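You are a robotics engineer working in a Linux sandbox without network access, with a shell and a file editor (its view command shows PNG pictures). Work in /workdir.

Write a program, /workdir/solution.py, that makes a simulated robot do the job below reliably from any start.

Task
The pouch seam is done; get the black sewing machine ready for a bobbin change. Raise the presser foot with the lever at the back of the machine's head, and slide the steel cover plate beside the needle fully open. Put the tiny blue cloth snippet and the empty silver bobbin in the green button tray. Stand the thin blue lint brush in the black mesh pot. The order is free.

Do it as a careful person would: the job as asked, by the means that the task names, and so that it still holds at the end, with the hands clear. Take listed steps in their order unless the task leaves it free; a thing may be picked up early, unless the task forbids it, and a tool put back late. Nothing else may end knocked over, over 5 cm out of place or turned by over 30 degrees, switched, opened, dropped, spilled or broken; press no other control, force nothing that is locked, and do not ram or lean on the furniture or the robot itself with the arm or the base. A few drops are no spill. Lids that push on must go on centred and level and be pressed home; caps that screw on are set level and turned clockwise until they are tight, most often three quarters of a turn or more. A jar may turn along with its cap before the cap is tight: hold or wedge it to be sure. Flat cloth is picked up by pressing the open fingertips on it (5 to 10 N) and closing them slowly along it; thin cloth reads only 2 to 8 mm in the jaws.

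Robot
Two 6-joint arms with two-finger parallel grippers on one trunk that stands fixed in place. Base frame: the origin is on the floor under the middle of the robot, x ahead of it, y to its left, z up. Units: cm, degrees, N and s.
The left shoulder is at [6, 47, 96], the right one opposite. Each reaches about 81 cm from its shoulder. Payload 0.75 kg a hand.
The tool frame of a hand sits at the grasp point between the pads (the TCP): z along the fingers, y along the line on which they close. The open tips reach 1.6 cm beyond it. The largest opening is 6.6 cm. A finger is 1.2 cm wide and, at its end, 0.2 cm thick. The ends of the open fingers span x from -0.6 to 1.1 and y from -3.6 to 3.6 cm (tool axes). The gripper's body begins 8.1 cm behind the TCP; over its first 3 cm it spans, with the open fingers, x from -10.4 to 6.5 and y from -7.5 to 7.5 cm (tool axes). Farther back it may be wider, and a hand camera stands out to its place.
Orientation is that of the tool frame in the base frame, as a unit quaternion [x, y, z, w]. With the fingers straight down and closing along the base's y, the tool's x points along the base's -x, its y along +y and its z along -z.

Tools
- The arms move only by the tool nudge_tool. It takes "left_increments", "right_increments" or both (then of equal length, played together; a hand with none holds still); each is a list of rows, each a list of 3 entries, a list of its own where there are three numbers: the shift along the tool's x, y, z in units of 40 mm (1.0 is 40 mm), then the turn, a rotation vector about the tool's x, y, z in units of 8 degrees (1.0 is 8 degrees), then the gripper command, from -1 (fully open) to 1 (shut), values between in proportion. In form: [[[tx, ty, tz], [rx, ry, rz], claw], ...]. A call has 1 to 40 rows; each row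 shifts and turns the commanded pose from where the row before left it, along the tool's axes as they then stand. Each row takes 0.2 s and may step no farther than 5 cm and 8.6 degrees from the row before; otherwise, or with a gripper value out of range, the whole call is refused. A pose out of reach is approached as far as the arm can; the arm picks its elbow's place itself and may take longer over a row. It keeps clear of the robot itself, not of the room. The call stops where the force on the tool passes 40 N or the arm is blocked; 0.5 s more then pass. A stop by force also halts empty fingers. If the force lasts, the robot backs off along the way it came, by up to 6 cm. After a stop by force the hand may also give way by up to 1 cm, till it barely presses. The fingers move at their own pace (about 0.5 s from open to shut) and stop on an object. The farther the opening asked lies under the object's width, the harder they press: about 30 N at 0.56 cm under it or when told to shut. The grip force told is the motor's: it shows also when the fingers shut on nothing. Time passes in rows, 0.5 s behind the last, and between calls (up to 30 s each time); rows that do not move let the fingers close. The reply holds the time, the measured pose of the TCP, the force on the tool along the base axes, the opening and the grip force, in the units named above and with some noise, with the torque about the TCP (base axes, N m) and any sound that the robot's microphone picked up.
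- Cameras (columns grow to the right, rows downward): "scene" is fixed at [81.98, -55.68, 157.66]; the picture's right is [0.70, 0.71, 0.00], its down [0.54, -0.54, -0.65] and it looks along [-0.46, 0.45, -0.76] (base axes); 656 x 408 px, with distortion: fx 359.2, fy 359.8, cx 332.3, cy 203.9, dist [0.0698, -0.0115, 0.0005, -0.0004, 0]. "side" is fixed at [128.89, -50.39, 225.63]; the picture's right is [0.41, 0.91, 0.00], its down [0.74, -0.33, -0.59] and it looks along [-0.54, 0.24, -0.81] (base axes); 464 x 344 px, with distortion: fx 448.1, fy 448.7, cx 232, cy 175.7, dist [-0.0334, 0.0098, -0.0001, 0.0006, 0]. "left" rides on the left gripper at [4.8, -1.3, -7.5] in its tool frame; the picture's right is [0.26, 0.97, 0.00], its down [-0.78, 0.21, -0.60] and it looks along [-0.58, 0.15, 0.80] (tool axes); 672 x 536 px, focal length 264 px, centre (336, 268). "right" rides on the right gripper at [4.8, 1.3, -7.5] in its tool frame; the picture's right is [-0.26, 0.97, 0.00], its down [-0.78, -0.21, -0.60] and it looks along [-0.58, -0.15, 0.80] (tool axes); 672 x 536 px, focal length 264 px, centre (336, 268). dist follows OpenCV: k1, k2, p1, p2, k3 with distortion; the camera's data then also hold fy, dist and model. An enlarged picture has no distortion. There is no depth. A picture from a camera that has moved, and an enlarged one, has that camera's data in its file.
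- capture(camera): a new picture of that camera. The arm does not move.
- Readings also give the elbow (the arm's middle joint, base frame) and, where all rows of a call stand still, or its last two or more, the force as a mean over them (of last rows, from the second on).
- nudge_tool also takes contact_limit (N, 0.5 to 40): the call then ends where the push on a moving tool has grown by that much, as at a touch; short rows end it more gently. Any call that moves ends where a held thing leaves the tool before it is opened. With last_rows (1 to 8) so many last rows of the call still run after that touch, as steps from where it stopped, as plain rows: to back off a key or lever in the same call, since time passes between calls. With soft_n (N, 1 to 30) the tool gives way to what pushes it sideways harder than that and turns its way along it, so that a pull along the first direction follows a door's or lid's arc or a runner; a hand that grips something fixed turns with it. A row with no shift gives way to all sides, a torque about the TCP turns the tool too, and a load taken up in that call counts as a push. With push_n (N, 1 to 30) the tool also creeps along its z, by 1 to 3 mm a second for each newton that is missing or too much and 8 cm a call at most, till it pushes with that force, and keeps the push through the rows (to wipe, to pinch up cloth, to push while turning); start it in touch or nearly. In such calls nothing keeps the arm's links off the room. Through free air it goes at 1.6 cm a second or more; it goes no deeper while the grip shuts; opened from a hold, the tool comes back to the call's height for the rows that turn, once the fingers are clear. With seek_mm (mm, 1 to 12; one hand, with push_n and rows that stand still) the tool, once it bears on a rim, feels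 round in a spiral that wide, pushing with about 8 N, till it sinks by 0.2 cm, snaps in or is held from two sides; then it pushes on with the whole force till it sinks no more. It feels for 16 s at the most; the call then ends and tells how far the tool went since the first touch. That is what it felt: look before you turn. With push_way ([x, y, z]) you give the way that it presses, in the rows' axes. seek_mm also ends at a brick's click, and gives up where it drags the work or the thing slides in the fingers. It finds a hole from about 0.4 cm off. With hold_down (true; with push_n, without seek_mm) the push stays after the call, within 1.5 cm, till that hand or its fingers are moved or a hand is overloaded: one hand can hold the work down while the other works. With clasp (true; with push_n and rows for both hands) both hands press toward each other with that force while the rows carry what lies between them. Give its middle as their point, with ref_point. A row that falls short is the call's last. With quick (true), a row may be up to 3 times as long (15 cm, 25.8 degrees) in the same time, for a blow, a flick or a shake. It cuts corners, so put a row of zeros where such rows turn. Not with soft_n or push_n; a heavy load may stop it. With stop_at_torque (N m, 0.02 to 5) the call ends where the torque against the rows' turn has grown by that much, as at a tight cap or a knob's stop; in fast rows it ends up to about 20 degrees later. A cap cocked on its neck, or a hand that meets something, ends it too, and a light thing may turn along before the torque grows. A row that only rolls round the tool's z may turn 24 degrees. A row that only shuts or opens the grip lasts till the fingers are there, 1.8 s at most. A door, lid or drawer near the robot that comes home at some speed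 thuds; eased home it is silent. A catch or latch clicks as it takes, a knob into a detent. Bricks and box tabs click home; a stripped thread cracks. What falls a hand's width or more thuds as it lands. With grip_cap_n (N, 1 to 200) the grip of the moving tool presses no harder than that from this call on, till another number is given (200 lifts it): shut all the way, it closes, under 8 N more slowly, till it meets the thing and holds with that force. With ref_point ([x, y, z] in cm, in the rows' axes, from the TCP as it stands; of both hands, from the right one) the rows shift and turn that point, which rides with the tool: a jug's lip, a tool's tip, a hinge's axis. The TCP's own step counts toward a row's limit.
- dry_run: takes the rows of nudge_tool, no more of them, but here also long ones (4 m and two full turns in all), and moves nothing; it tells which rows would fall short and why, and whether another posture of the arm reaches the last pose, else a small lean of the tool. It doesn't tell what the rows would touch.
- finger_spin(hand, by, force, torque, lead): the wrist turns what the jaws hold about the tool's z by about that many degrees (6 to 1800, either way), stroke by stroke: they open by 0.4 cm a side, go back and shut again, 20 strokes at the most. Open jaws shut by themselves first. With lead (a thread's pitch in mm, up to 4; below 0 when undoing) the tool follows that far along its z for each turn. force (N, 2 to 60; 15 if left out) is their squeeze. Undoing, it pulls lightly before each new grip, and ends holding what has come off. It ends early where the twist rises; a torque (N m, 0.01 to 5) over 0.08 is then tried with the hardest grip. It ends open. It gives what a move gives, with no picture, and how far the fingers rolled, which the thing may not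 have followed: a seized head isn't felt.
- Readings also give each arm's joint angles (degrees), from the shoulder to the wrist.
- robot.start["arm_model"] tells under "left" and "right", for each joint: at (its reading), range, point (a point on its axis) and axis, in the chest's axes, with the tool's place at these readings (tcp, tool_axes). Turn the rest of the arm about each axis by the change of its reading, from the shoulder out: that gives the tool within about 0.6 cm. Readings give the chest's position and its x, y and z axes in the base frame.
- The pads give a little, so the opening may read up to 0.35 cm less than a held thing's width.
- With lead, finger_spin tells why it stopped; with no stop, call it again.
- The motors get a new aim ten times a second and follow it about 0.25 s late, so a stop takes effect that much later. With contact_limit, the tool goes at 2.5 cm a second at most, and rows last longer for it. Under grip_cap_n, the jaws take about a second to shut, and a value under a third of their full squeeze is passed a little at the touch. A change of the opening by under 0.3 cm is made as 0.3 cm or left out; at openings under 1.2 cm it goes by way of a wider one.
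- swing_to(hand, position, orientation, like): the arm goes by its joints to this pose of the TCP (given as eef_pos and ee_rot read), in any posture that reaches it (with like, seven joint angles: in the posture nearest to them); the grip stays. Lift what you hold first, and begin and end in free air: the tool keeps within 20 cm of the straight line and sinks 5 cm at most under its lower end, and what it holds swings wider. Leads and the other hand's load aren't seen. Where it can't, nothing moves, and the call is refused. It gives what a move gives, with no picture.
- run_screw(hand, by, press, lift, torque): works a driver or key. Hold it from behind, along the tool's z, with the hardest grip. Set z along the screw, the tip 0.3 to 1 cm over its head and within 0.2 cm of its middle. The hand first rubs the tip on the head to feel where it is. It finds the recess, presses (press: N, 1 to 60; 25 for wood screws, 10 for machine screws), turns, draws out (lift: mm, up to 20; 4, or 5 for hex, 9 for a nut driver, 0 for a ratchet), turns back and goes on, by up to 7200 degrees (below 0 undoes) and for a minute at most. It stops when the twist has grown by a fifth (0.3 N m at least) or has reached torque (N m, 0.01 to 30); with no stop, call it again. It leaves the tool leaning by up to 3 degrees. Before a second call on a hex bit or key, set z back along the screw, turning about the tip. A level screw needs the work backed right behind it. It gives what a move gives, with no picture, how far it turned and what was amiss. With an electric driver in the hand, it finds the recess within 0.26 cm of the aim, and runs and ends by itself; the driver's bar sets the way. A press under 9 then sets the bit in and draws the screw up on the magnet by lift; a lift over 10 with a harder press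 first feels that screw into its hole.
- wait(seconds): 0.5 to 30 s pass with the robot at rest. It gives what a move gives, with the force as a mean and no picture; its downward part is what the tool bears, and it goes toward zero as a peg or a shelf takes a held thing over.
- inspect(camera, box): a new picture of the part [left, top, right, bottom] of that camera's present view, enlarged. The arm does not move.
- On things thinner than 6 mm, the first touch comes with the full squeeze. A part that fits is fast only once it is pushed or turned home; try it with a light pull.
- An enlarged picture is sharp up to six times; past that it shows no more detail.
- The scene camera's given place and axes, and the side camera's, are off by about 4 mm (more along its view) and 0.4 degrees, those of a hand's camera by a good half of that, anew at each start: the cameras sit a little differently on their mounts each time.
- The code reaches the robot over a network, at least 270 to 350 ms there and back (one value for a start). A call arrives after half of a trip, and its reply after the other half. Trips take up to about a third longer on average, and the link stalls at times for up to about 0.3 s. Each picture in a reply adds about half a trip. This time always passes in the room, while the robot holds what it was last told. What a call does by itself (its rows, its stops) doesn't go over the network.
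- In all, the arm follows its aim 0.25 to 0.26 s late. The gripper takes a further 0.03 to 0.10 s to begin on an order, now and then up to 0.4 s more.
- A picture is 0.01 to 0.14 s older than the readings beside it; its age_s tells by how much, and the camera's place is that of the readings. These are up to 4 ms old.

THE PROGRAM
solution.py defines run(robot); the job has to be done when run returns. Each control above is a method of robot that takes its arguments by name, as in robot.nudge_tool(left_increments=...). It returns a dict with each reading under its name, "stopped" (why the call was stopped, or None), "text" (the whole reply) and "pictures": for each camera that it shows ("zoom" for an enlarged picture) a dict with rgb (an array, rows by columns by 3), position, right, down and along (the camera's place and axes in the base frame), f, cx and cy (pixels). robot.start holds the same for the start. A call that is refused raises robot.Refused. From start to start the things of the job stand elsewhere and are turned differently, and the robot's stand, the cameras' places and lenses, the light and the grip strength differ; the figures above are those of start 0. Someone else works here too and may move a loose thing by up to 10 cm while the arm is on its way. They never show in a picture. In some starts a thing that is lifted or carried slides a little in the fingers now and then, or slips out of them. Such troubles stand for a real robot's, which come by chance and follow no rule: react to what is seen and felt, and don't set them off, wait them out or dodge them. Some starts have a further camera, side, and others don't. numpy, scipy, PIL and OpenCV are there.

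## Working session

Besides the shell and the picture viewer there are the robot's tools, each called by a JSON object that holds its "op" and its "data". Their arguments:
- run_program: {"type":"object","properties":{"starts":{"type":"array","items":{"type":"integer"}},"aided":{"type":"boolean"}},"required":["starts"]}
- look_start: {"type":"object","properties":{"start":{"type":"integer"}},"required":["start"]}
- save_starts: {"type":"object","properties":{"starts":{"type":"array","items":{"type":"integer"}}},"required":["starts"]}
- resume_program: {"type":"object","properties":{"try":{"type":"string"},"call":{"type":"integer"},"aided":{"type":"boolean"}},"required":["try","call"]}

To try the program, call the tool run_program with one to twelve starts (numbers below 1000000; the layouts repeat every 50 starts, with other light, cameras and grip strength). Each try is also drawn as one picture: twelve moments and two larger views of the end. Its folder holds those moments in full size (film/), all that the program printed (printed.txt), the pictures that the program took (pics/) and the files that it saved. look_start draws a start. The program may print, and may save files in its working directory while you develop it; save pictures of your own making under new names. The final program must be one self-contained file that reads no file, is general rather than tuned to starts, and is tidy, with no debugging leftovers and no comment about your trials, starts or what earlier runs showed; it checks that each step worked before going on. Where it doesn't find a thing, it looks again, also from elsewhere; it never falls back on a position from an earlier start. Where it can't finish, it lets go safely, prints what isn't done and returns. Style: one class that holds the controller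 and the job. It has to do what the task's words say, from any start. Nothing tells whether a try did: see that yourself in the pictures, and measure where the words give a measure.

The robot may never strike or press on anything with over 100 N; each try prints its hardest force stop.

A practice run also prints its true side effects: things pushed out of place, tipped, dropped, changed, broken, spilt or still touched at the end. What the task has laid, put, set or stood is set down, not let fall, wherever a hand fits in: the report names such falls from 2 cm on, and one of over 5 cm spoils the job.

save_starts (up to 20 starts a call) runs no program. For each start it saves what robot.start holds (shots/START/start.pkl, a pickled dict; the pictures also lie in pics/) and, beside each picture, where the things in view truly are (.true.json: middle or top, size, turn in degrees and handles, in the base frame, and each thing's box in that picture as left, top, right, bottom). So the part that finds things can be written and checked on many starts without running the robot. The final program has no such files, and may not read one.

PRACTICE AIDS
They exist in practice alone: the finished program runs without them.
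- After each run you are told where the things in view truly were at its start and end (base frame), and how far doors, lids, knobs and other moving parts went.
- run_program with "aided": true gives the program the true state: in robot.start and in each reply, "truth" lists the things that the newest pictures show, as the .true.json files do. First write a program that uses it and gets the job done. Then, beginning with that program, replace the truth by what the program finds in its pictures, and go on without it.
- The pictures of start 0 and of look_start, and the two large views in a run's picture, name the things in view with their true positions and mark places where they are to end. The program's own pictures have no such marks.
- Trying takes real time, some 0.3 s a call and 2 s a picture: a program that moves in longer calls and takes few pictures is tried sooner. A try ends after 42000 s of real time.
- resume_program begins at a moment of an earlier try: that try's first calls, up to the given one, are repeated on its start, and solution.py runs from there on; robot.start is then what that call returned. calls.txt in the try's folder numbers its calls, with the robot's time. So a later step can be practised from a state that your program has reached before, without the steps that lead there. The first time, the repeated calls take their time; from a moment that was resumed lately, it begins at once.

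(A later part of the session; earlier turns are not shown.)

{"op": "run_program", "data": {"starts": [632,624,627,645,618,682]}}

```text
start 632: the program ran to its end; ended at 501 s after 249 calls; force stops 0; side effects: none; picture: runs/064_start632/film.png
truly, at the start (base frame, cm): presser foot lever middle [34.9, 20.3, 83.9], turned to -0.0 degrees (shut 0.0, open 80.0); slide plate middle [40.0, 15.6, 75.9], slid to 0.0 (shut 0.0, open 5.2); cloth snippet middle [37.2, -2.9, 76.0], its own corners [[37.8, -3.7, 75.8], [37.5, -1.6, 75.8], [36.7, -1.5, 76.0], [36.8, -4.0, 76.2]], 100% lying open; button tray middle [44.2, 1.0, 77.1], turned 74.0 degrees; empty bobbin middle [59.7, -11.5, 76.4], turned -68.0 degrees; lint brush middle [37.9, -19.6, 76.2], turned 42.0 degrees; pen pot middle [55.0, -20.9, 80.7], turned 20.0 degrees; foot pressure screw middle [38.2, 20.4, 95.6], turned to 0.0 degrees (shut -180.0, open 180.0); thread take-up lever middle [40.0, 18.7, 92.0], slid to -0.0 (shut -3.5, open 1.2); thread tension dial middle [38.1, 17.8, 86.1], turned to 0.0 degrees (shut -120.0, open 120.0); needle bar middle [39.6, 20.1, 86.5], slid to 0.77 (shut -0.3, open 2.9); presser foot middle [38.4, 20.0, 81.6], slid to -0.0 (shut 0.0, open 1.0); navy thread spool middle [40.0, 41.8, 96.8], turned 90.0 degrees; button middle [40.8, -1.0, 76.4], turned -69.0 degrees; button middle [43.8, -2.2, 76.4], turned -180.0 degrees; button middle [42.1, 1.2, 76.4], turned -32.0 degrees
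truly, at the end (base frame, cm): presser foot lever middle [33.0, 20.3, 88.2], turned to 80.0 degrees (shut 0.0, open 80.0); slide plate middle [40.0, 10.4, 75.9], slid to 5.2 (shut 0.0, open 5.2); cloth snippet middle [46.0, 0.1, 76.6], its own corners [[45.9, 0.7, 76.2], [45.6, 0.3, 76.4], [45.6, -0.6, 76.3], [46.8, 0.0, 76.5]], 70% lying open; button tray middle [45.8, 0.5, 77.1], turned 75.0 degrees; empty bobbin middle [46.3, 2.1, 77.1], turned 15.0 degrees; lint brush middle [55.9, -21.4, 82.6], turned -27.0 degrees; pen pot middle [55.0, -20.9, 80.7], turned 20.0 degrees; hand crank middle [40.0, 59.8, 95.6], turned to -0.0 degrees (shut 0.0, open 360.0); bobbin winder lever middle [36.9, 46.2, 95.4], turned to 0.0 degrees (shut 0.0, open 50.0); pink thread spool middle [29.5, 83.0, 77.9], turned 90.0 degrees; hand wheel middle [40.0, 51.9, 90.3], turned to -0.0 degrees (shut 0.0, open 360.0); pink bobbin middle [34.0, -29.0, 76.4], turned 90.0 degrees; winder spindle middle [41.2, 45.8, 95.0], turned to 0.0 degrees (shut 0.0, open 360.0); black thread spool middle [27.9, 92.4, 77.9], turned 90.0 degrees; white thread spool middle [32.2, 89.4, 77.9], turned 90.0 degrees; navy thread spool middle [40.0, 41.8, 96.8], turned 90.0 degrees
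truly, parts that move: presser foot lever turns from 0 (shut) to 80 (open) degrees: -0 at the start, -0 to 80 on the way, 80 at the end; slide plate slides from 0 (shut) to 52 (open) mm: 0 at the start, 0 to 52 on the way, 52 at the end; foot pressure screw turns from -180 (shut) to 180 (open) degrees: 0 at the start, 0 to 0 on the way, 0 at the end; thread take-up lever slides from -35 (shut) to 12 (open) mm: -0 at the start, -0 to -0 on the way, -0 at the end; thread tension dial turns from -120 (shut) to 120 (open) degrees: 0 at the start, 0 to 0 on the way, 0 at the end; needle bar slides from -3 (shut) to 29 (open) mm: 7.7 at the start, 7.7 to 7.7 on the way, 7.7 at the end; presser foot slides from 0 (shut) to 10 (open) mm: -0 at the start, -0 to 8.3 on the way, 8.3 at the end; hand crank turns from 0 (shut) to 360 (open) degrees: -0 at the start, -0 to -0 on the way, -0 at the end
All done.

start 624: the program ran to its end; ended at 402 s after 193 calls; force stops 0; side effects: none; picture: runs/064_start624/film.png
truly, at the start (base frame, cm): presser foot lever middle [34.9, 25.3, 83.9], turned to -0.0 degrees (shut 0.0, open 80.0); slide plate middle [40.0, 20.6, 75.9], slid to 0.0 (shut 0.0, open 5.2); cloth snippet middle [37.2, 2.1, 76.0], its own corners [[37.8, 1.3, 75.8], [37.5, 3.4, 75.8], [36.7, 3.5, 76.0], [36.8, 1.0, 76.2]], 100% lying open; button tray middle [48.8, 7.9, 77.2], turned -13.0 degrees; empty bobbin middle [57.9, -5.7, 76.4], turned 118.0 degrees; lint brush middle [41.0, -10.2, 76.2], turned -150.0 degrees; pen pot middle [56.4, -15.0, 80.7], turned -34.0 degrees; foot pressure screw middle [38.2, 25.4, 95.6], turned to 0.0 degrees (shut -180.0, open 180.0); thread take-up lever middle [40.0, 23.7, 92.0], slid to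 -0.0 (shut -3.5, open 1.2); thread tension dial middle [38.1, 22.8, 86.1], turned to 0.0 degrees (shut -120.0, open 120.0); needle bar middle [39.6, 25.1, 86.5], slid to 0.77 (shut -0.3, open 2.9); pink bobbin middle [29.9, -20.0, 76.4], turned 90.0 degrees; navy thread spool middle [40.0, 46.8, 96.8], turned 90.0 degrees; table leaf middle [42.9, -10.1, 74.9], turned to -0.0 degrees (shut 0.0, open 119.0); presser foot middle [38.4, 25.0, 81.6], slid to -0.0 (shut 0.0, open 1.0); button middle [45.1, 5.8, 76.4], turned -18.0 degrees
truly, at the end (base frame, cm): presser foot lever middle [33.0, 25.3, 88.2], turned to 80.0 degrees (shut 0.0, open 80.0); slide plate middle [40.0, 15.4, 75.9], slid to 5.2 (shut 0.0, open 5.2); cloth snippet middle [50.9, 8.6, 76.5], its own corners [[51.9, 8.6, 76.3], [50.0, 9.3, 76.3], [49.8, 8.6, 76.6], [51.5, 7.6, 76.7]], 100% lying open; button tray middle [48.8, 7.9, 77.2], turned -13.0 degrees; empty bobbin middle [48.1, 6.8, 77.2], turned -174.0 degrees; lint brush middle [57.4, -15.1, 82.6], turned -19.0 degrees; pen pot middle [56.4, -15.0, 80.7], turned -34.0 degrees; hand crank middle [40.0, 64.8, 95.6], turned to -0.0 degrees (shut 0.0, open 360.0); bobbin winder lever middle [36.9, 51.2, 95.4], turned to 0.0 degrees (shut 0.0, open 50.0); hand wheel middle [40.0, 56.9, 90.3], turned to -0.0 degrees (shut 0.0, open 360.0); winder spindle middle [41.2, 50.8, 95.0], turned to 0.0 degrees (shut 0.0, open 360.0); pink thread spool middle [29.5, 88.0, 77.9], turned 90.0 degrees; navy thread spool middle [40.0, 46.8, 96.8], turned 90.0 degrees; black thread spool middle [27.9, 97.4, 77.9], turned 90.0 degrees; white thread spool middle [32.2, 94.4, 77.9], turned 90.0 degrees; pink bobbin middle [29.9, -20.0, 76.4], turned 90.0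 degrees
truly, parts that move: presser foot lever turns from 0 (shut) to 80 (open) degrees: -0 at the start, -0 to 80 on the way, 80 at the end; slide plate slides from 0 (shut) to 52 (open) mm: 0 at the start, 0 to 52 on the way, 52 at the end; foot pressure screw turns from -180 (shut) to 180 (open) degrees: 0 at the start, 0 to 0 on the way, 0 at the end; thread take-up lever slides from -35 (shut) to 12 (open) mm: -0 at the start, -0 to -0 on the way, -0 at the end; thread tension dial turns from -120 (shut) to 120 (open) degrees: 0 at the start, 0 to 0 on the way, 0 at the end; needle bar slides from -3 (shut) to 29 (open) mm: 7.7 at the start, 7.7 to 7.7 on the way, 7.7 at the end; table leaf turns from 0 (shut) to 119 (open) degrees: -0 at the start, -0 to -0 on the way, -0 at the end; presser foot slides from 0 (shut) to 10 (open) mm: -0 at the start, -0 to 8.3 on the way, 8.3 at the end
All done.

start 627: the program ran to its end; ended at 570 s after 282 calls; force stops 0; side effects: none; picture: runs/064_start627/film.png
truly, at the start (base frame, cm): presser foot lever middle [34.9, 25.3, 83.9], turned to -0.0 degrees (shut 0.0, open 80.0); slide plate middle [40.0, 20.6, 75.9], slid to 0.0 (shut 0.0, open 5.2); cloth snippet middle [37.2, 2.1, 76.0], its own corners [[37.8, 1.3, 75.8], [37.5, 3.4, 75.8], [36.7, 3.5, 76.0], [36.8, 1.0, 76.2]], 100% lying open; button tray middle [53.5, -7.9, 77.1], turned -92.0 degrees; empty bobbin middle [57.1, -26.4, 76.4], turned 61.0 degrees; lint brush middle [32.1, -14.4, 76.2], turned -33.0 degrees; pen pot middle [49.5, -28.4, 80.7], turned 97.0 degrees; foot pressure screw middle [38.2, 25.4, 95.6], turned to 0.0 degrees (shut -180.0, open 180.0); thread take-up lever middle [40.0, 23.7, 92.0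], slid to -0.0 (shut -3.5, open 1.2); thread tension dial middle [38.1, 22.8, 86.1], turned to 0.0 degrees (shut -120.0, open 120.0); needle bar middle [39.6, 25.1, 86.5], slid to 0.77 (shut -0.3, open 2.9); presser foot middle [38.4, 25.0, 81.6], slid to -0.0 (shut 0.0, open 1.0); navy thread spool middle [40.0, 46.8, 96.8], turned 90.0 degrees; table leaf middle [42.9, -10.1, 74.9], turned to -0.0 degrees (shut 0.0, open 119.0); bobbin winder lever middle [36.9, 51.2, 95.4], turned to 0.0 degrees (shut 0.0, open 50.0); pink bobbin middle [34.0, -29.0, 76.4], turned 90.0 degrees
truly, at the end (base frame, cm): presser foot lever middle [33.0, 25.3, 88.2], turned to 80.0 degrees (shut 0.0, open 80.0); slide plate middle [40.0, 15.4, 75.9], slid to 5.2 (shut 0.0, open 5.2); cloth snippet middle [52.8, -7.4, 76.6], its own corners [[53.4, -7.6, 76.5], [52.5, -6.3, 76.9], [51.9, -6.8, 77.0], [52.9, -8.6, 76.4]], 97% lying open; button tray middle [53.5, -7.9, 77.1], turned -92.0 degrees; empty bobbin middle [55.8, -7.9, 77.1], turned -97.0 degrees; lint brush middle [50.9, -29.2, 83.7], turned -56.0 degrees; pen pot middle [49.5, -28.4, 80.7], turned 97.0 degrees; hand crank middle [40.0, 64.8, 95.6], turned to -0.0 degrees (shut 0.0, open 360.0); bobbin winder lever middle [36.9, 51.2, 95.4], turned to 0.0 degrees (shut 0.0, open 50.0); hand wheel middle [40.0, 56.9, 90.3], turned to -0.0 degrees (shut 0.0, open 360.0); pink bobbin middle [34.0, -29.0, 76.4], turned 90.0 degrees; winder spindle middle [41.2, 50.8, 95.0], turned to 0.0 degrees (shut 0.0, open 360.0); pink thread spool middle [29.5, 88.0, 77.9], turned 90.0 degrees; navy thread spool middle [40.0, 46.8, 96.8], turned 90.0 degrees; black thread spool middle [27.9, 97.4, 77.9], turned 90.0 degrees; white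 thread spool middle [32.2, 94.4, 77.9], turned 90.0 degrees
truly, parts that move: presser foot lever turns from 0 (shut) to 80 (open) degrees: -0 at the start, -0 to 80 on the way, 80 at the end; slide plate slides from 0 (shut) to 52 (open) mm: 0 at the start, 0 to 52 on the way, 52 at the end; foot pressure screw turns from -180 (shut) to 180 (open) degrees: 0 at the start, 0 to 0 on the way, 0 at the end; thread take-up lever slides from -35 (shut) to 12 (open) mm: -0 at the start, -0 to -0 on the way, -0 at the end; thread tension dial turns from -120 (shut) to 120 (open) degrees: 0 at the start, 0 to 0 on the way, 0 at the end; needle bar slides from -3 (shut) to 29 (open) mm: 7.7 at the start, 7.7 to 7.7 on the way, 7.7 at the end; presser foot slides from 0 (shut) to 10 (open) mm: -0 at the start, -0 to 8.3 on the way, 8.3 at the end; table leaf turns from 0 (shut) to 119 (open) degrees: -0 at the start, -0 to -0 on the way, -0 at the end
All done.

start 645: the program ran to its end; ended at 488 s after 244 calls; force stops 0; side effects: none; picture: runs/064_start645/film.png
truly, at the start (base frame, cm): presser foot lever middle [34.9, 25.3, 83.9], turned to -0.0 degrees (shut 0.0, open 80.0); slide plate middle [40.0, 20.6, 75.9], slid to 0.0 (shut 0.0, open 5.2); cloth snippet middle [37.2, 2.1, 76.0], its own corners [[37.8, 1.3, 75.8], [37.5, 3.4, 75.8], [36.7, 3.5, 76.0], [36.8, 1.0, 76.2]], 100% lying open; button tray middle [49.2, -6.1, 77.1], turned 106.0 degrees; empty bobbin middle [59.1, -9.4, 76.4], turned -151.0 degrees; lint brush middle [30.6, 0.7, 76.2], turned -68.0 degrees; pen pot middle [53.6, -26.5, 80.7], turned 8.0 degrees; foot pressure screw middle [38.2, 25.4, 95.6], turned to 0.0 degrees (shut -180.0, open 180.0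); thread take-up lever middle [40.0, 23.7, 92.0], slid to -0.0 (shut -3.5, open 1.2); thread tension dial middle [38.1, 22.8, 86.1], turned to 0.0 degrees (shut -120.0, open 120.0); needle bar middle [39.6, 25.1, 86.5], slid to 0.77 (shut -0.3, open 2.9); presser foot middle [38.4, 25.0, 81.6], slid to -0.0 (shut 0.0, open 1.0); navy thread spool middle [40.0, 46.8, 96.8], turned 90.0 degrees; pink bobbin middle [26.5, -20.0, 76.4], turned 90.0 degrees; button middle [45.9, -3.9, 76.4], turned 37.0 degrees; bobbin winder lever middle [36.9, 51.2, 95.4], turned to 0.0 degrees (shut 0.0, open 50.0)
truly, at the end (base frame, cm): presser foot lever middle [33.0, 25.3, 88.2], turned to 80.0 degrees (shut 0.0, open 80.0); slide plate middle [40.0, 15.4, 75.9], slid to 5.2 (shut 0.0, open 5.2); cloth snippet middle [49.7, -5.3, 76.9], its own corners [[49.0, -4.9, 76.9], [49.5, -6.0, 76.7], [50.0, -5.3, 76.6], [49.9, -4.5, 77.4]], 77% lying open; button tray middle [49.2, -6.1, 77.1], turned 106.0 degrees; empty bobbin middle [51.1, -5.1, 77.1], turned 156.0 degrees; lint brush middle [53.5, -26.2, 83.7], turned 120.0 degrees; pen pot middle [53.6, -26.5, 80.7], turned 8.0 degrees; hand crank middle [40.0, 64.8, 95.6], turned to -0.0 degrees (shut 0.0, open 360.0); bobbin winder lever middle [36.9, 51.2, 95.4], turned to 0.0 degrees (shut 0.0, open 50.0); hand wheel middle [40.0, 56.9, 90.3], turned to -0.0 degrees (shut 0.0, open 360.0); winder spindle middle [41.2, 50.8, 95.0], turned to 0.0 degrees (shut 0.0, open 360.0); navy thread spool middle [40.0, 46.8, 96.8], turned 90.0 degrees; pink thread spool middle [29.5, 88.0, 77.9], turned 90.0 degrees
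truly, parts that move: presser foot lever turns from 0 (shut) to 80 (open) degrees: -0 at the start, -0 to 80 on the way, 80 at the end; slide plate slides from 0 (shut) to 52 (open) mm: 0 at the start, 0 to 52 on the way, 52 at the end; foot pressure screw turns from -180 (shut) to 180 (open) degrees: 0 at the start, 0 to 0 on the way, 0 at the end; thread take-up lever slides from -35 (shut) to 12 (open) mm: -0 at the start, -0 to -0 on the way, -0 at the end; thread tension dial turns from -120 (shut) to 120 (open) degrees: 0 at the start, 0 to 0 on the way, 0 at the end; needle bar slides from -3 (shut) to 29 (open) mm: 7.7 at the start, 7.7 to 7.7 on the way, 7.7 at the end; presser foot slides from 0 (shut) to 10 (open) mm: -0 at the start, -0 to 8.3 on the way, 8.3 at the end; bobbin winder lever turns from 0 (shut) to 50 (open) degrees: 0 at the start, 0 to 0 on the way, 0 at the end
All done.

start 618: the program ran to its end; ended at 526 s after 277 calls; force stops 0; side effects: none; picture: runs/064_start618/film.png
truly, at the start (base frame, cm): presser foot lever middle [39.9, 20.3, 83.9], turned to -0.0 degrees (shut 0.0, open 80.0); slide plate middle [45.0, 15.6, 75.9], slid to 0.0 (shut 0.0, open 5.2); cloth snippet middle [42.2, -2.9, 76.0], its own corners [[42.8, -3.7, 75.8], [42.5, -1.6, 75.8], [41.7, -1.5, 76.0], [41.8, -4.0, 76.2]], 100% lying open; button tray middle [61.4, -7.9, 77.1], turned -19.0 degrees; empty bobbin middle [59.2, -16.8, 76.4], turned -17.0 degrees; lint brush middle [37.3, -11.7, 76.2], turned 36.0 degrees; pen pot middle [56.7, -25.7, 80.7], turned -79.0 degrees; foot pressure screw middle [43.2, 20.4, 95.6], turned to 0.0 degrees (shut -180.0, open 180.0); thread take-up lever middle [45.0, 18.7, 92.0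], slid to -0.0 (shut -3.5, open 1.2); thread tension dial middle [43.1, 17.8, 86.1], turned to 0.0 degrees (shut -120.0, open 120.0); needle bar middle [44.6, 20.1, 86.5], slid to 0.77 (shut -0.3, open 2.9); presser foot middle [43.4, 20.0, 81.6], slid to -0.0 (shut 0.0, open 1.0); navy thread spool middle [45.0, 41.8, 96.8], turned 90.0 degrees; pink bobbin middle [39.0, -28.4, 76.4], turned 90.0 degrees; table leaf middle [47.9, -15.1, 74.9], turned to -0.0 degrees (shut 0.0, open 119.0); bobbin winder lever middle [41.9, 46.2, 95.4], turned to 0.0 degrees (shut 0.0, open 50.0)
truly, at the end (base frame, cm): presser foot lever middle [38.0, 20.3, 88.2], turned to 80.0 degrees (shut 0.0, open 80.0); slide plate middle [45.0, 10.4, 75.9], slid to 5.2 (shut 0.0, open 5.2); cloth snippet middle [63.1, -7.0, 76.6], its own corners [[62.2, -7.4, 76.2], [64.3, -7.2, 76.6], [64.4, -6.4, 76.8], [62.2, -6.8, 77.2]], 100% lying open; button tray middle [61.4, -7.9, 77.1], turned -19.0 degrees; empty bobbin middle [60.0, -8.7, 77.1], turned 56.0 degrees; lint brush middle [57.4, -26.5, 82.6], turned -32.0 degrees; pen pot middle [56.7, -25.7, 80.7], turned -79.0 degrees; hand crank middle [45.0, 59.8, 95.6], turned to -0.0 degrees (shut 0.0, open 360.0); pink thread spool middle [34.5, 83.0, 77.9], turned 90.0 degrees; pink bobbin middle [39.0, -28.4, 76.4], turned 90.0 degrees; bobbin winder lever middle [41.9, 46.2, 95.4], turned to 0.0 degrees (shut 0.0, open 50.0); black thread spool middle [32.9, 92.4, 77.9], turned 90.0 degrees; hand wheel middle [45.0, 51.9, 90.3], turned to -0.0 degrees (shut 0.0, open 360.0)
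truly, parts that move: presser foot lever turns from 0 (shut) to 80 (open) degrees: -0 at the start, -0 to 80 on the way, 80 at the end; slide plate slides from 0 (shut) to 52 (open) mm: 0 at the start, 0 to 52 on the way, 52 at the end; foot pressure screw turns from -180 (shut) to 180 (open) degrees: 0 at the start, 0 to 0 on the way, 0 at the end; thread take-up lever slides from -35 (shut) to 12 (open) mm: -0 at the start, -0 to -0 on the way, -0 at the end; thread tension dial turns from -120 (shut) to 120 (open) degrees: 0 at the start, 0 to 0 on the way, 0 at the end; needle bar slides from -3 (shut) to 29 (open) mm: 7.7 at the start, 7.7 to 7.7 on the way, 7.7 at the end; presser foot slides from 0 (shut) to 10 (open) mm: -0 at the start, -0 to 8.3 on the way, 8.3 at the end; table leaf turns from 0 (shut) to 119 (open) degrees: -0 at the start, -0 to -0 on the way, -0 at the end
All done.

start 682: the program ran to its end; ended at 468 s after 233 calls; force stops 0; side effects: none; picture: runs/064_start682/film.png
truly, at the start (base frame, cm): presser foot lever middle [34.9, 20.3, 83.9], turned to -0.0 degrees (shut 0.0, open 80.0); slide plate middle [40.0, 15.6, 75.9], slid to 0.0 (shut 0.0, open 5.2); cloth snippet middle [37.2, -2.9, 76.0], its own corners [[37.8, -3.7, 75.8], [37.5, -1.6, 75.8], [36.7, -1.5, 76.0], [36.8, -4.0, 76.2]], 100% lying open; button tray middle [44.2, 1.0, 77.1], turned 74.0 degrees; empty bobbin middle [59.7, -11.5, 76.4], turned -68.0 degrees; lint brush middle [37.9, -19.6, 76.2], turned 42.0 degrees; pen pot middle [55.0, -20.9, 80.7], turned 20.0 degrees; foot pressure screw middle [38.2, 20.4, 95.6], turned to 0.0 degrees (shut -180.0, open 180.0); thread take-up lever middle [40.0, 18.7, 92.0], slid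 to -0.0 (shut -3.5, open 1.2); thread tension dial middle [38.1, 17.8, 86.1], turned to 0.0 degrees (shut -120.0, open 120.0); needle bar middle [39.6, 20.1, 86.5], slid to 0.77 (shut -0.3, open 2.9); navy thread spool middle [40.0, 41.8, 96.8], turned 90.0 degrees; presser foot middle [38.4, 20.0, 81.6], slid to -0.0 (shut 0.0, open 1.0); button middle [40.8, -1.0, 76.4], turned -69.0 degrees; button middle [43.8, -2.2, 76.4], turned -180.0 degrees; table leaf middle [42.9, -15.1, 74.9], turned to -0.0 degrees (shut 0.0, open 119.0)
truly, at the end (base frame, cm): presser foot lever middle [33.0, 20.3, 88.2], turned to 80.0 degrees (shut 0.0, open 80.0); slide plate middle [40.0, 10.4, 75.9], slid to 5.2 (shut 0.0, open 5.2); cloth snippet middle [45.0, 0.8, 77.0], its own corners [[44.6, 1.1, 76.5], [45.4, 1.1, 76.7], [46.0, 0.7, 77.2], [44.7, 1.4, 77.6]], 70% lying open; button tray middle [45.5, 0.9, 77.1], turned 71.0 degrees; empty bobbin middle [46.1, 2.4, 77.1], turned 55.0 degrees; lint brush middle [55.9, -21.5, 82.6], turned -25.0 degrees; pen pot middle [55.0, -20.9, 80.7], turned 20.0 degrees; hand crank middle [40.0, 59.8, 95.6], turned to -0.0 degrees (shut 0.0, open 360.0); bobbin winder lever middle [36.9, 46.2, 95.4], turned to 0.0 degrees (shut 0.0, open 50.0); pink thread spool middle [29.5, 83.0, 77.9], turned 90.0 degrees; hand wheel middle [40.0, 51.9, 90.3], turned to -0.0 degrees (shut 0.0, open 360.0); pink bobbin middle [34.0, -29.0, 76.4], turned 90.0 degrees; winder spindle middle [41.2, 45.8, 95.0], turned to 0.0 degrees (shut 0.0, open 360.0); black thread spool middle [27.9, 92.4, 77.9], turned 90.0 degrees; navy thread spool middle [40.0, 41.8, 96.8], turned 90.0 degrees; white thread spool middle [32.2, 89.4, 77.9], turned 90.0 degrees
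truly, parts that move: presser foot lever turns from 0 (shut) to 80 (open) degrees: -0 at the start, -0 to 80 on the way, 80 at the end; slide plate slides from 0 (shut) to 52 (open) mm: 0 at the start, 0 to 52 on the way, 52 at the end; foot pressure screw turns from -180 (shut) to 180 (open) degrees: 0 at the start, 0 to 0 on the way, 0 at the end; thread take-up lever slides from -35 (shut) to 12 (open) mm: -0 at the start, -0 to -0 on the way, -0 at the end; thread tension dial turns from -120 (shut) to 120 (open) degrees: 0 at the start, 0 to 0 on the way, 0 at the end; needle bar slides from -3 (shut) to 29 (open) mm: 7.7 at the start, 7.7 to 7.7 on the way, 7.7 at the end; presser foot slides from 0 (shut) to 10 (open) mm: -0 at the start, -0 to 8.3 on the way, 8.3 at the end; table leaf turns from 0 (shut) to 119 (open) degrees: -0 at the start, -0 to -0 on the way, -0 at the end
All done.
```

View /workdir/runs/064_start627/film.png

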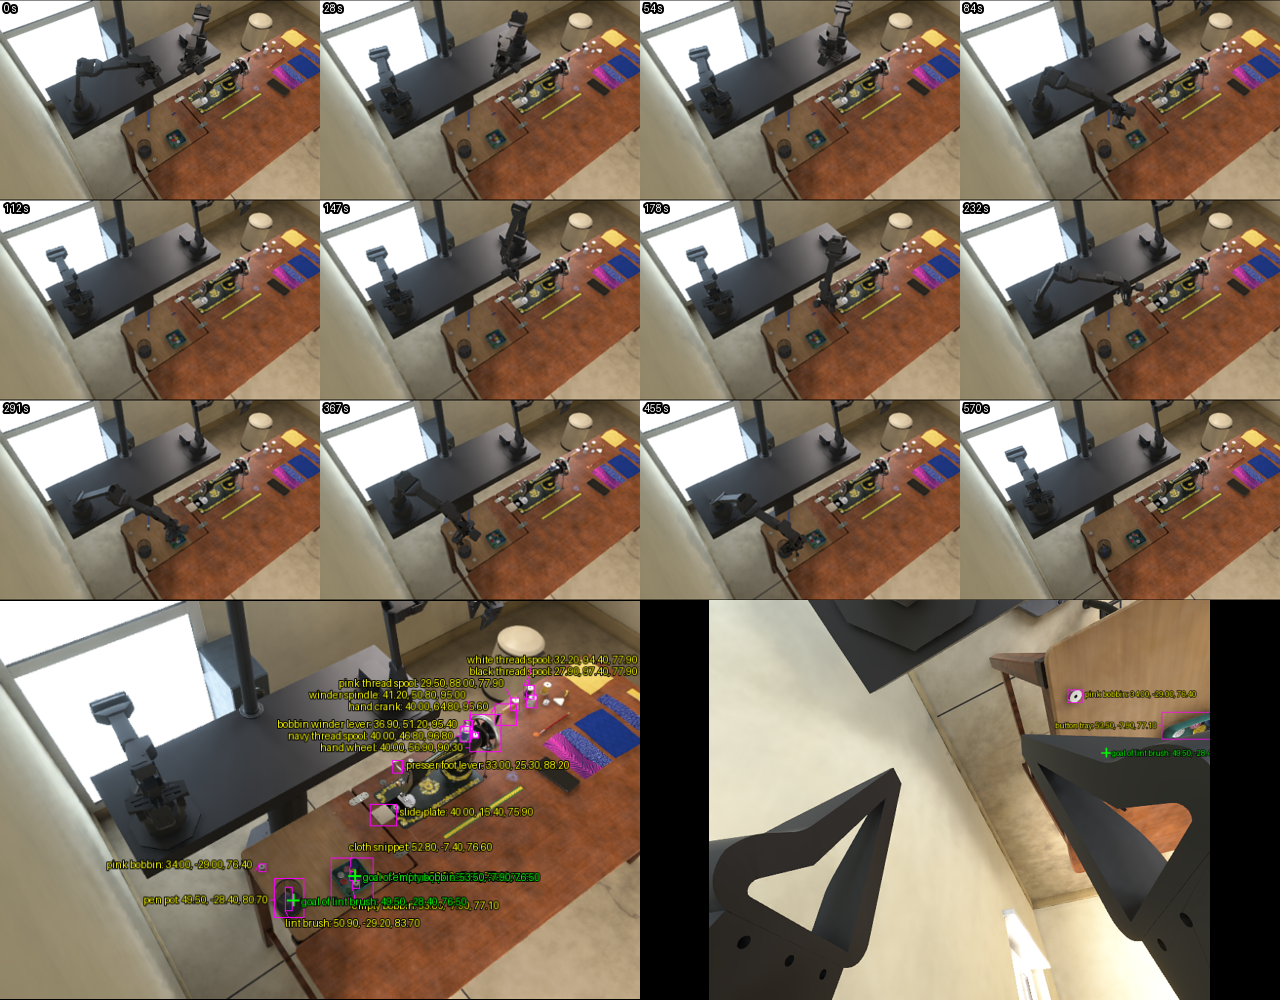

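```bash
cd /workdir && for s in 632 624 627 645 618 682; do echo == $s; cat runs/064_start$s/printed.txt | tail -5; ls runs/064_start$s | tr '\n' ' '; echo; done; head -5 runs/064_start627/calls.txt; cat sheet.py
```

```text
== 632
All done.
calls.txt film film.png pics printed.txt solution.py 
== 624
All done.
calls.txt film film.png pics printed.txt solution.py 
== 627
All done.
calls.txt film film.png pics printed.txt solution.py 
== 645
All done.
calls.txt film film.png pics printed.txt solution.py 
== 618
All done.
calls.txt film film.png pics printed.txt solution.py 
== 682
All done.
calls.txt film film.png pics printed.txt solution.py 
1 6.8 s nudge_tool
2 11.3 s nudge_tool
3 11.6 s inspect
4 12.2 s inspect
5 12.8 s inspect
"""sheet.py run... : right-hand pictures after the survey"""
from PIL import Image, ImageDraw
import glob,os,sys
rows=[];w,h=168,100
for r in sys.argv[1:]:
    fs=sorted(glob.glob(f'runs/{r}/pics/*_right.png')+glob.glob(f'runs/{r}/pics/*_left.png'))[16:]
    W=Image.new('RGB',(w*12,h*((len(fs)+11)//12)+6))
    for i,f in enumerate(fs):
        im=Image.open(f).convert('RGB').crop((0,0,672,400)).resize((w,h),Image.LANCZOS); ImageDraw.Draw(im).text((3,3),r[-2:]+':'+os.path.basename(f)[:5],fill='yellow'); W.paste(im,(w*(i%12),h*(i//12)))
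    rows.append(W)
A=Image.new('RGB',(w*12,sum(r.height for r in rows)));y=0
for r in rows:A.paste(r,(0,y));y+=r.height
A.save('v/a.png');print(A.size)
```

```bash
cd /workdir && ls runs/064_start627/film | tail -3; ls runs/064_start627/pics | tail -24; python sheet.py 064_start627 064_start618 064_start645 064_start632 064_start682
```

```text
09_367s.png
10_455s.png
11_570s.png
304_zoom.json
304_zoom.png
305_right.json
305_right.png
308_zoom.json
308_zoom.png
309_right.json
309_right.png
315_right.json
315_right.png
318_zoom.json
318_zoom.png
319_zoom.json
319_zoom.png
320_zoom.json
320_zoom.png
321_zoom.json
321_zoom.png
322_zoom.json
322_zoom.png
323_zoom.json
323_zoom.png
324_zoom.json
324_zoom.png
(2016, 1730)
```

View /workdir/v/a.png

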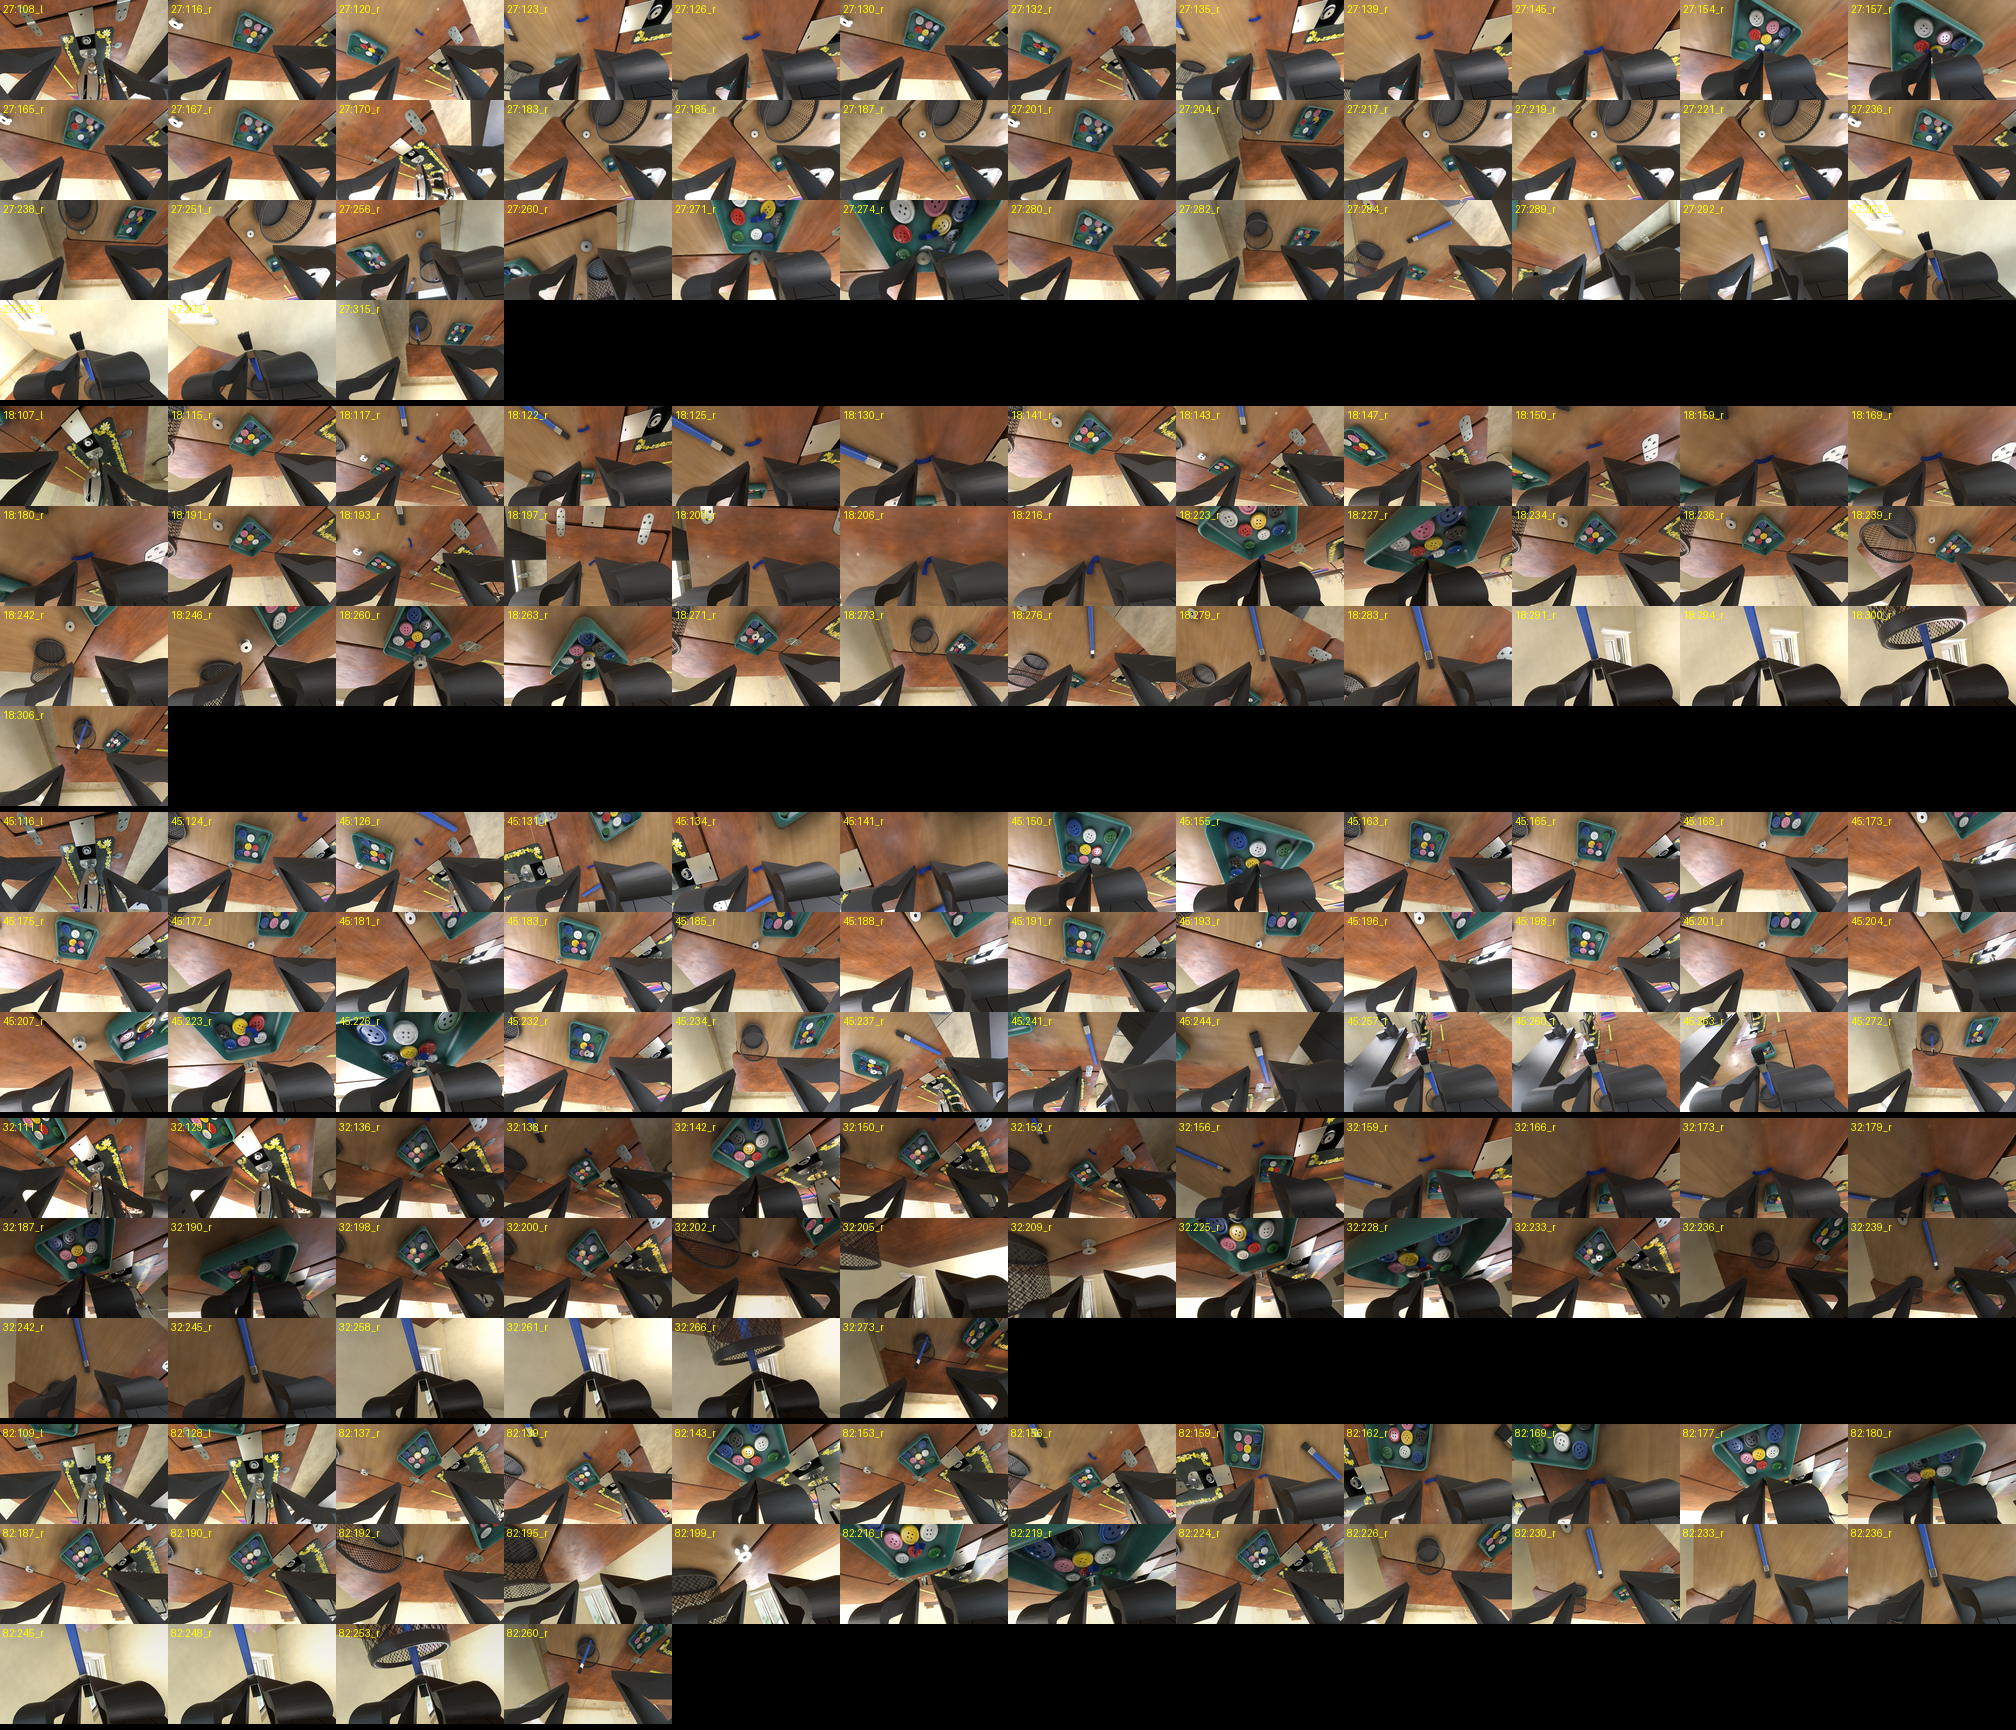

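```bash
cd /workdir && cat rp.py; wc -l src/*
```

```text
"""offline replay of the pictures of an unaided run"""
import sys,glob,json,pickle,re,os
from PIL import Image
from job import *
np.set_printoptions(precision=2,suppress=True,linewidth=200)
def pic(f):
    d=json.load(open(f[:-4]+'.json'));d['rgb']=np.array(Image.open(f).convert('RGB'));return d
class R(BobbinChange):
    def debug(s,*a):pass
    def say(s,*a):pass
def replay(run,upto=999):
    st=int(run.split('start')[1])
    start=pickle.load(open(f'shots/{st}/start.pkl','rb'))
    fs=[f for f in sorted(glob.glob(f'runs/{run}/pics/*.png')) if not os.path.basename(f).startswith('000')]
    zs=iter([f for f in fs if 'zoom' in f])
    rob=SimpleNamespace(start=start,inspect=lambda **k:{'pictures':{'zoom':pic(next(zs))}})
    j=R(rob);m=j.mosaic('scene');j.map_detail,j.map_valid=j.grain(m,j.grid)
    hs=[f for f in fs if 'zoom' not in f];views=[m]
    for f in hs[:14]:
        v=j.make_view(f[:-4].split('_')[-1],pic(f));j.locate(v);views.append(v)
    for v in views[1:]:v.pose=j.camera_pose(j.arms[v.camera],v.read)
    j.things['machine']=j.see_machine(views);j.note(m);j.m=m
    return j,hs[14:]
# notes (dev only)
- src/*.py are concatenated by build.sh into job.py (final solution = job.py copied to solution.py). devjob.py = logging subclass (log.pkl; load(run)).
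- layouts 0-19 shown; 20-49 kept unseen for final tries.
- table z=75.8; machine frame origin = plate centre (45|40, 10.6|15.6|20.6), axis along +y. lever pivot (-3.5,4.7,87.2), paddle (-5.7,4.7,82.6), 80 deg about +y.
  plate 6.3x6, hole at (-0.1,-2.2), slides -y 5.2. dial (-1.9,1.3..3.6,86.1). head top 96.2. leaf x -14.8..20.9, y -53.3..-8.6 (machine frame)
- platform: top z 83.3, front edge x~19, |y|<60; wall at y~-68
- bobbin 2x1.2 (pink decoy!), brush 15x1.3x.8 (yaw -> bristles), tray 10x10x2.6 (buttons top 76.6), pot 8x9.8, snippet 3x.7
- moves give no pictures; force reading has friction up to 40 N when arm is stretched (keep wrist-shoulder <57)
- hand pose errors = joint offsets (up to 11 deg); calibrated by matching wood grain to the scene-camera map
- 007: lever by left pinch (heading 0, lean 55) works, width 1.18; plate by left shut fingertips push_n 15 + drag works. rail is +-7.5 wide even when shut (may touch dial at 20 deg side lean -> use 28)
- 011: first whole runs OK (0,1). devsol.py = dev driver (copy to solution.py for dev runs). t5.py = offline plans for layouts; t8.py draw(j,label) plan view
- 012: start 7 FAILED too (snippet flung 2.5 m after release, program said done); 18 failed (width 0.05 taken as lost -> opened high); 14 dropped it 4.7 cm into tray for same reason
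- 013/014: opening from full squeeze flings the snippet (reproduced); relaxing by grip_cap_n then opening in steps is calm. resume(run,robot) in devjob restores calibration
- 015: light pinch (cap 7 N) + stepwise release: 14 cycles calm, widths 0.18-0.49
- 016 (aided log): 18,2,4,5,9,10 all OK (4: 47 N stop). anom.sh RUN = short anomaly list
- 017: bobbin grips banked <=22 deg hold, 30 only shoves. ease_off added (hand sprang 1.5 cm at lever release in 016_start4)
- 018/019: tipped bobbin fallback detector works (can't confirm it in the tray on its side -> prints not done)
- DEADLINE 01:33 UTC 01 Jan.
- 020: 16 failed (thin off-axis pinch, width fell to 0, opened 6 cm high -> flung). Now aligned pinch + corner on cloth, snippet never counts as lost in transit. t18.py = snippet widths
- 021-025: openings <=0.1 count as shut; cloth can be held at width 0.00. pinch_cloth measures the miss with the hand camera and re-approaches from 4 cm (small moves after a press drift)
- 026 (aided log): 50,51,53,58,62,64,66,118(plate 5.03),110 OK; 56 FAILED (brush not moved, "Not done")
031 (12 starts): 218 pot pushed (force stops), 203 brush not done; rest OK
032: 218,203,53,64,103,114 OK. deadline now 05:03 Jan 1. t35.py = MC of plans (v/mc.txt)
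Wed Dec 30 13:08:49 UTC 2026: solution.py = final.py (v1), start unaided on 20..
  116 src/0_head.py
  211 src/a_core.py
  240 src/b_view.py
  322 src/c_find.py
  136 src/d_plan.py
  108 src/e_look.py
  598 src/f_job.py
 1731 total
```

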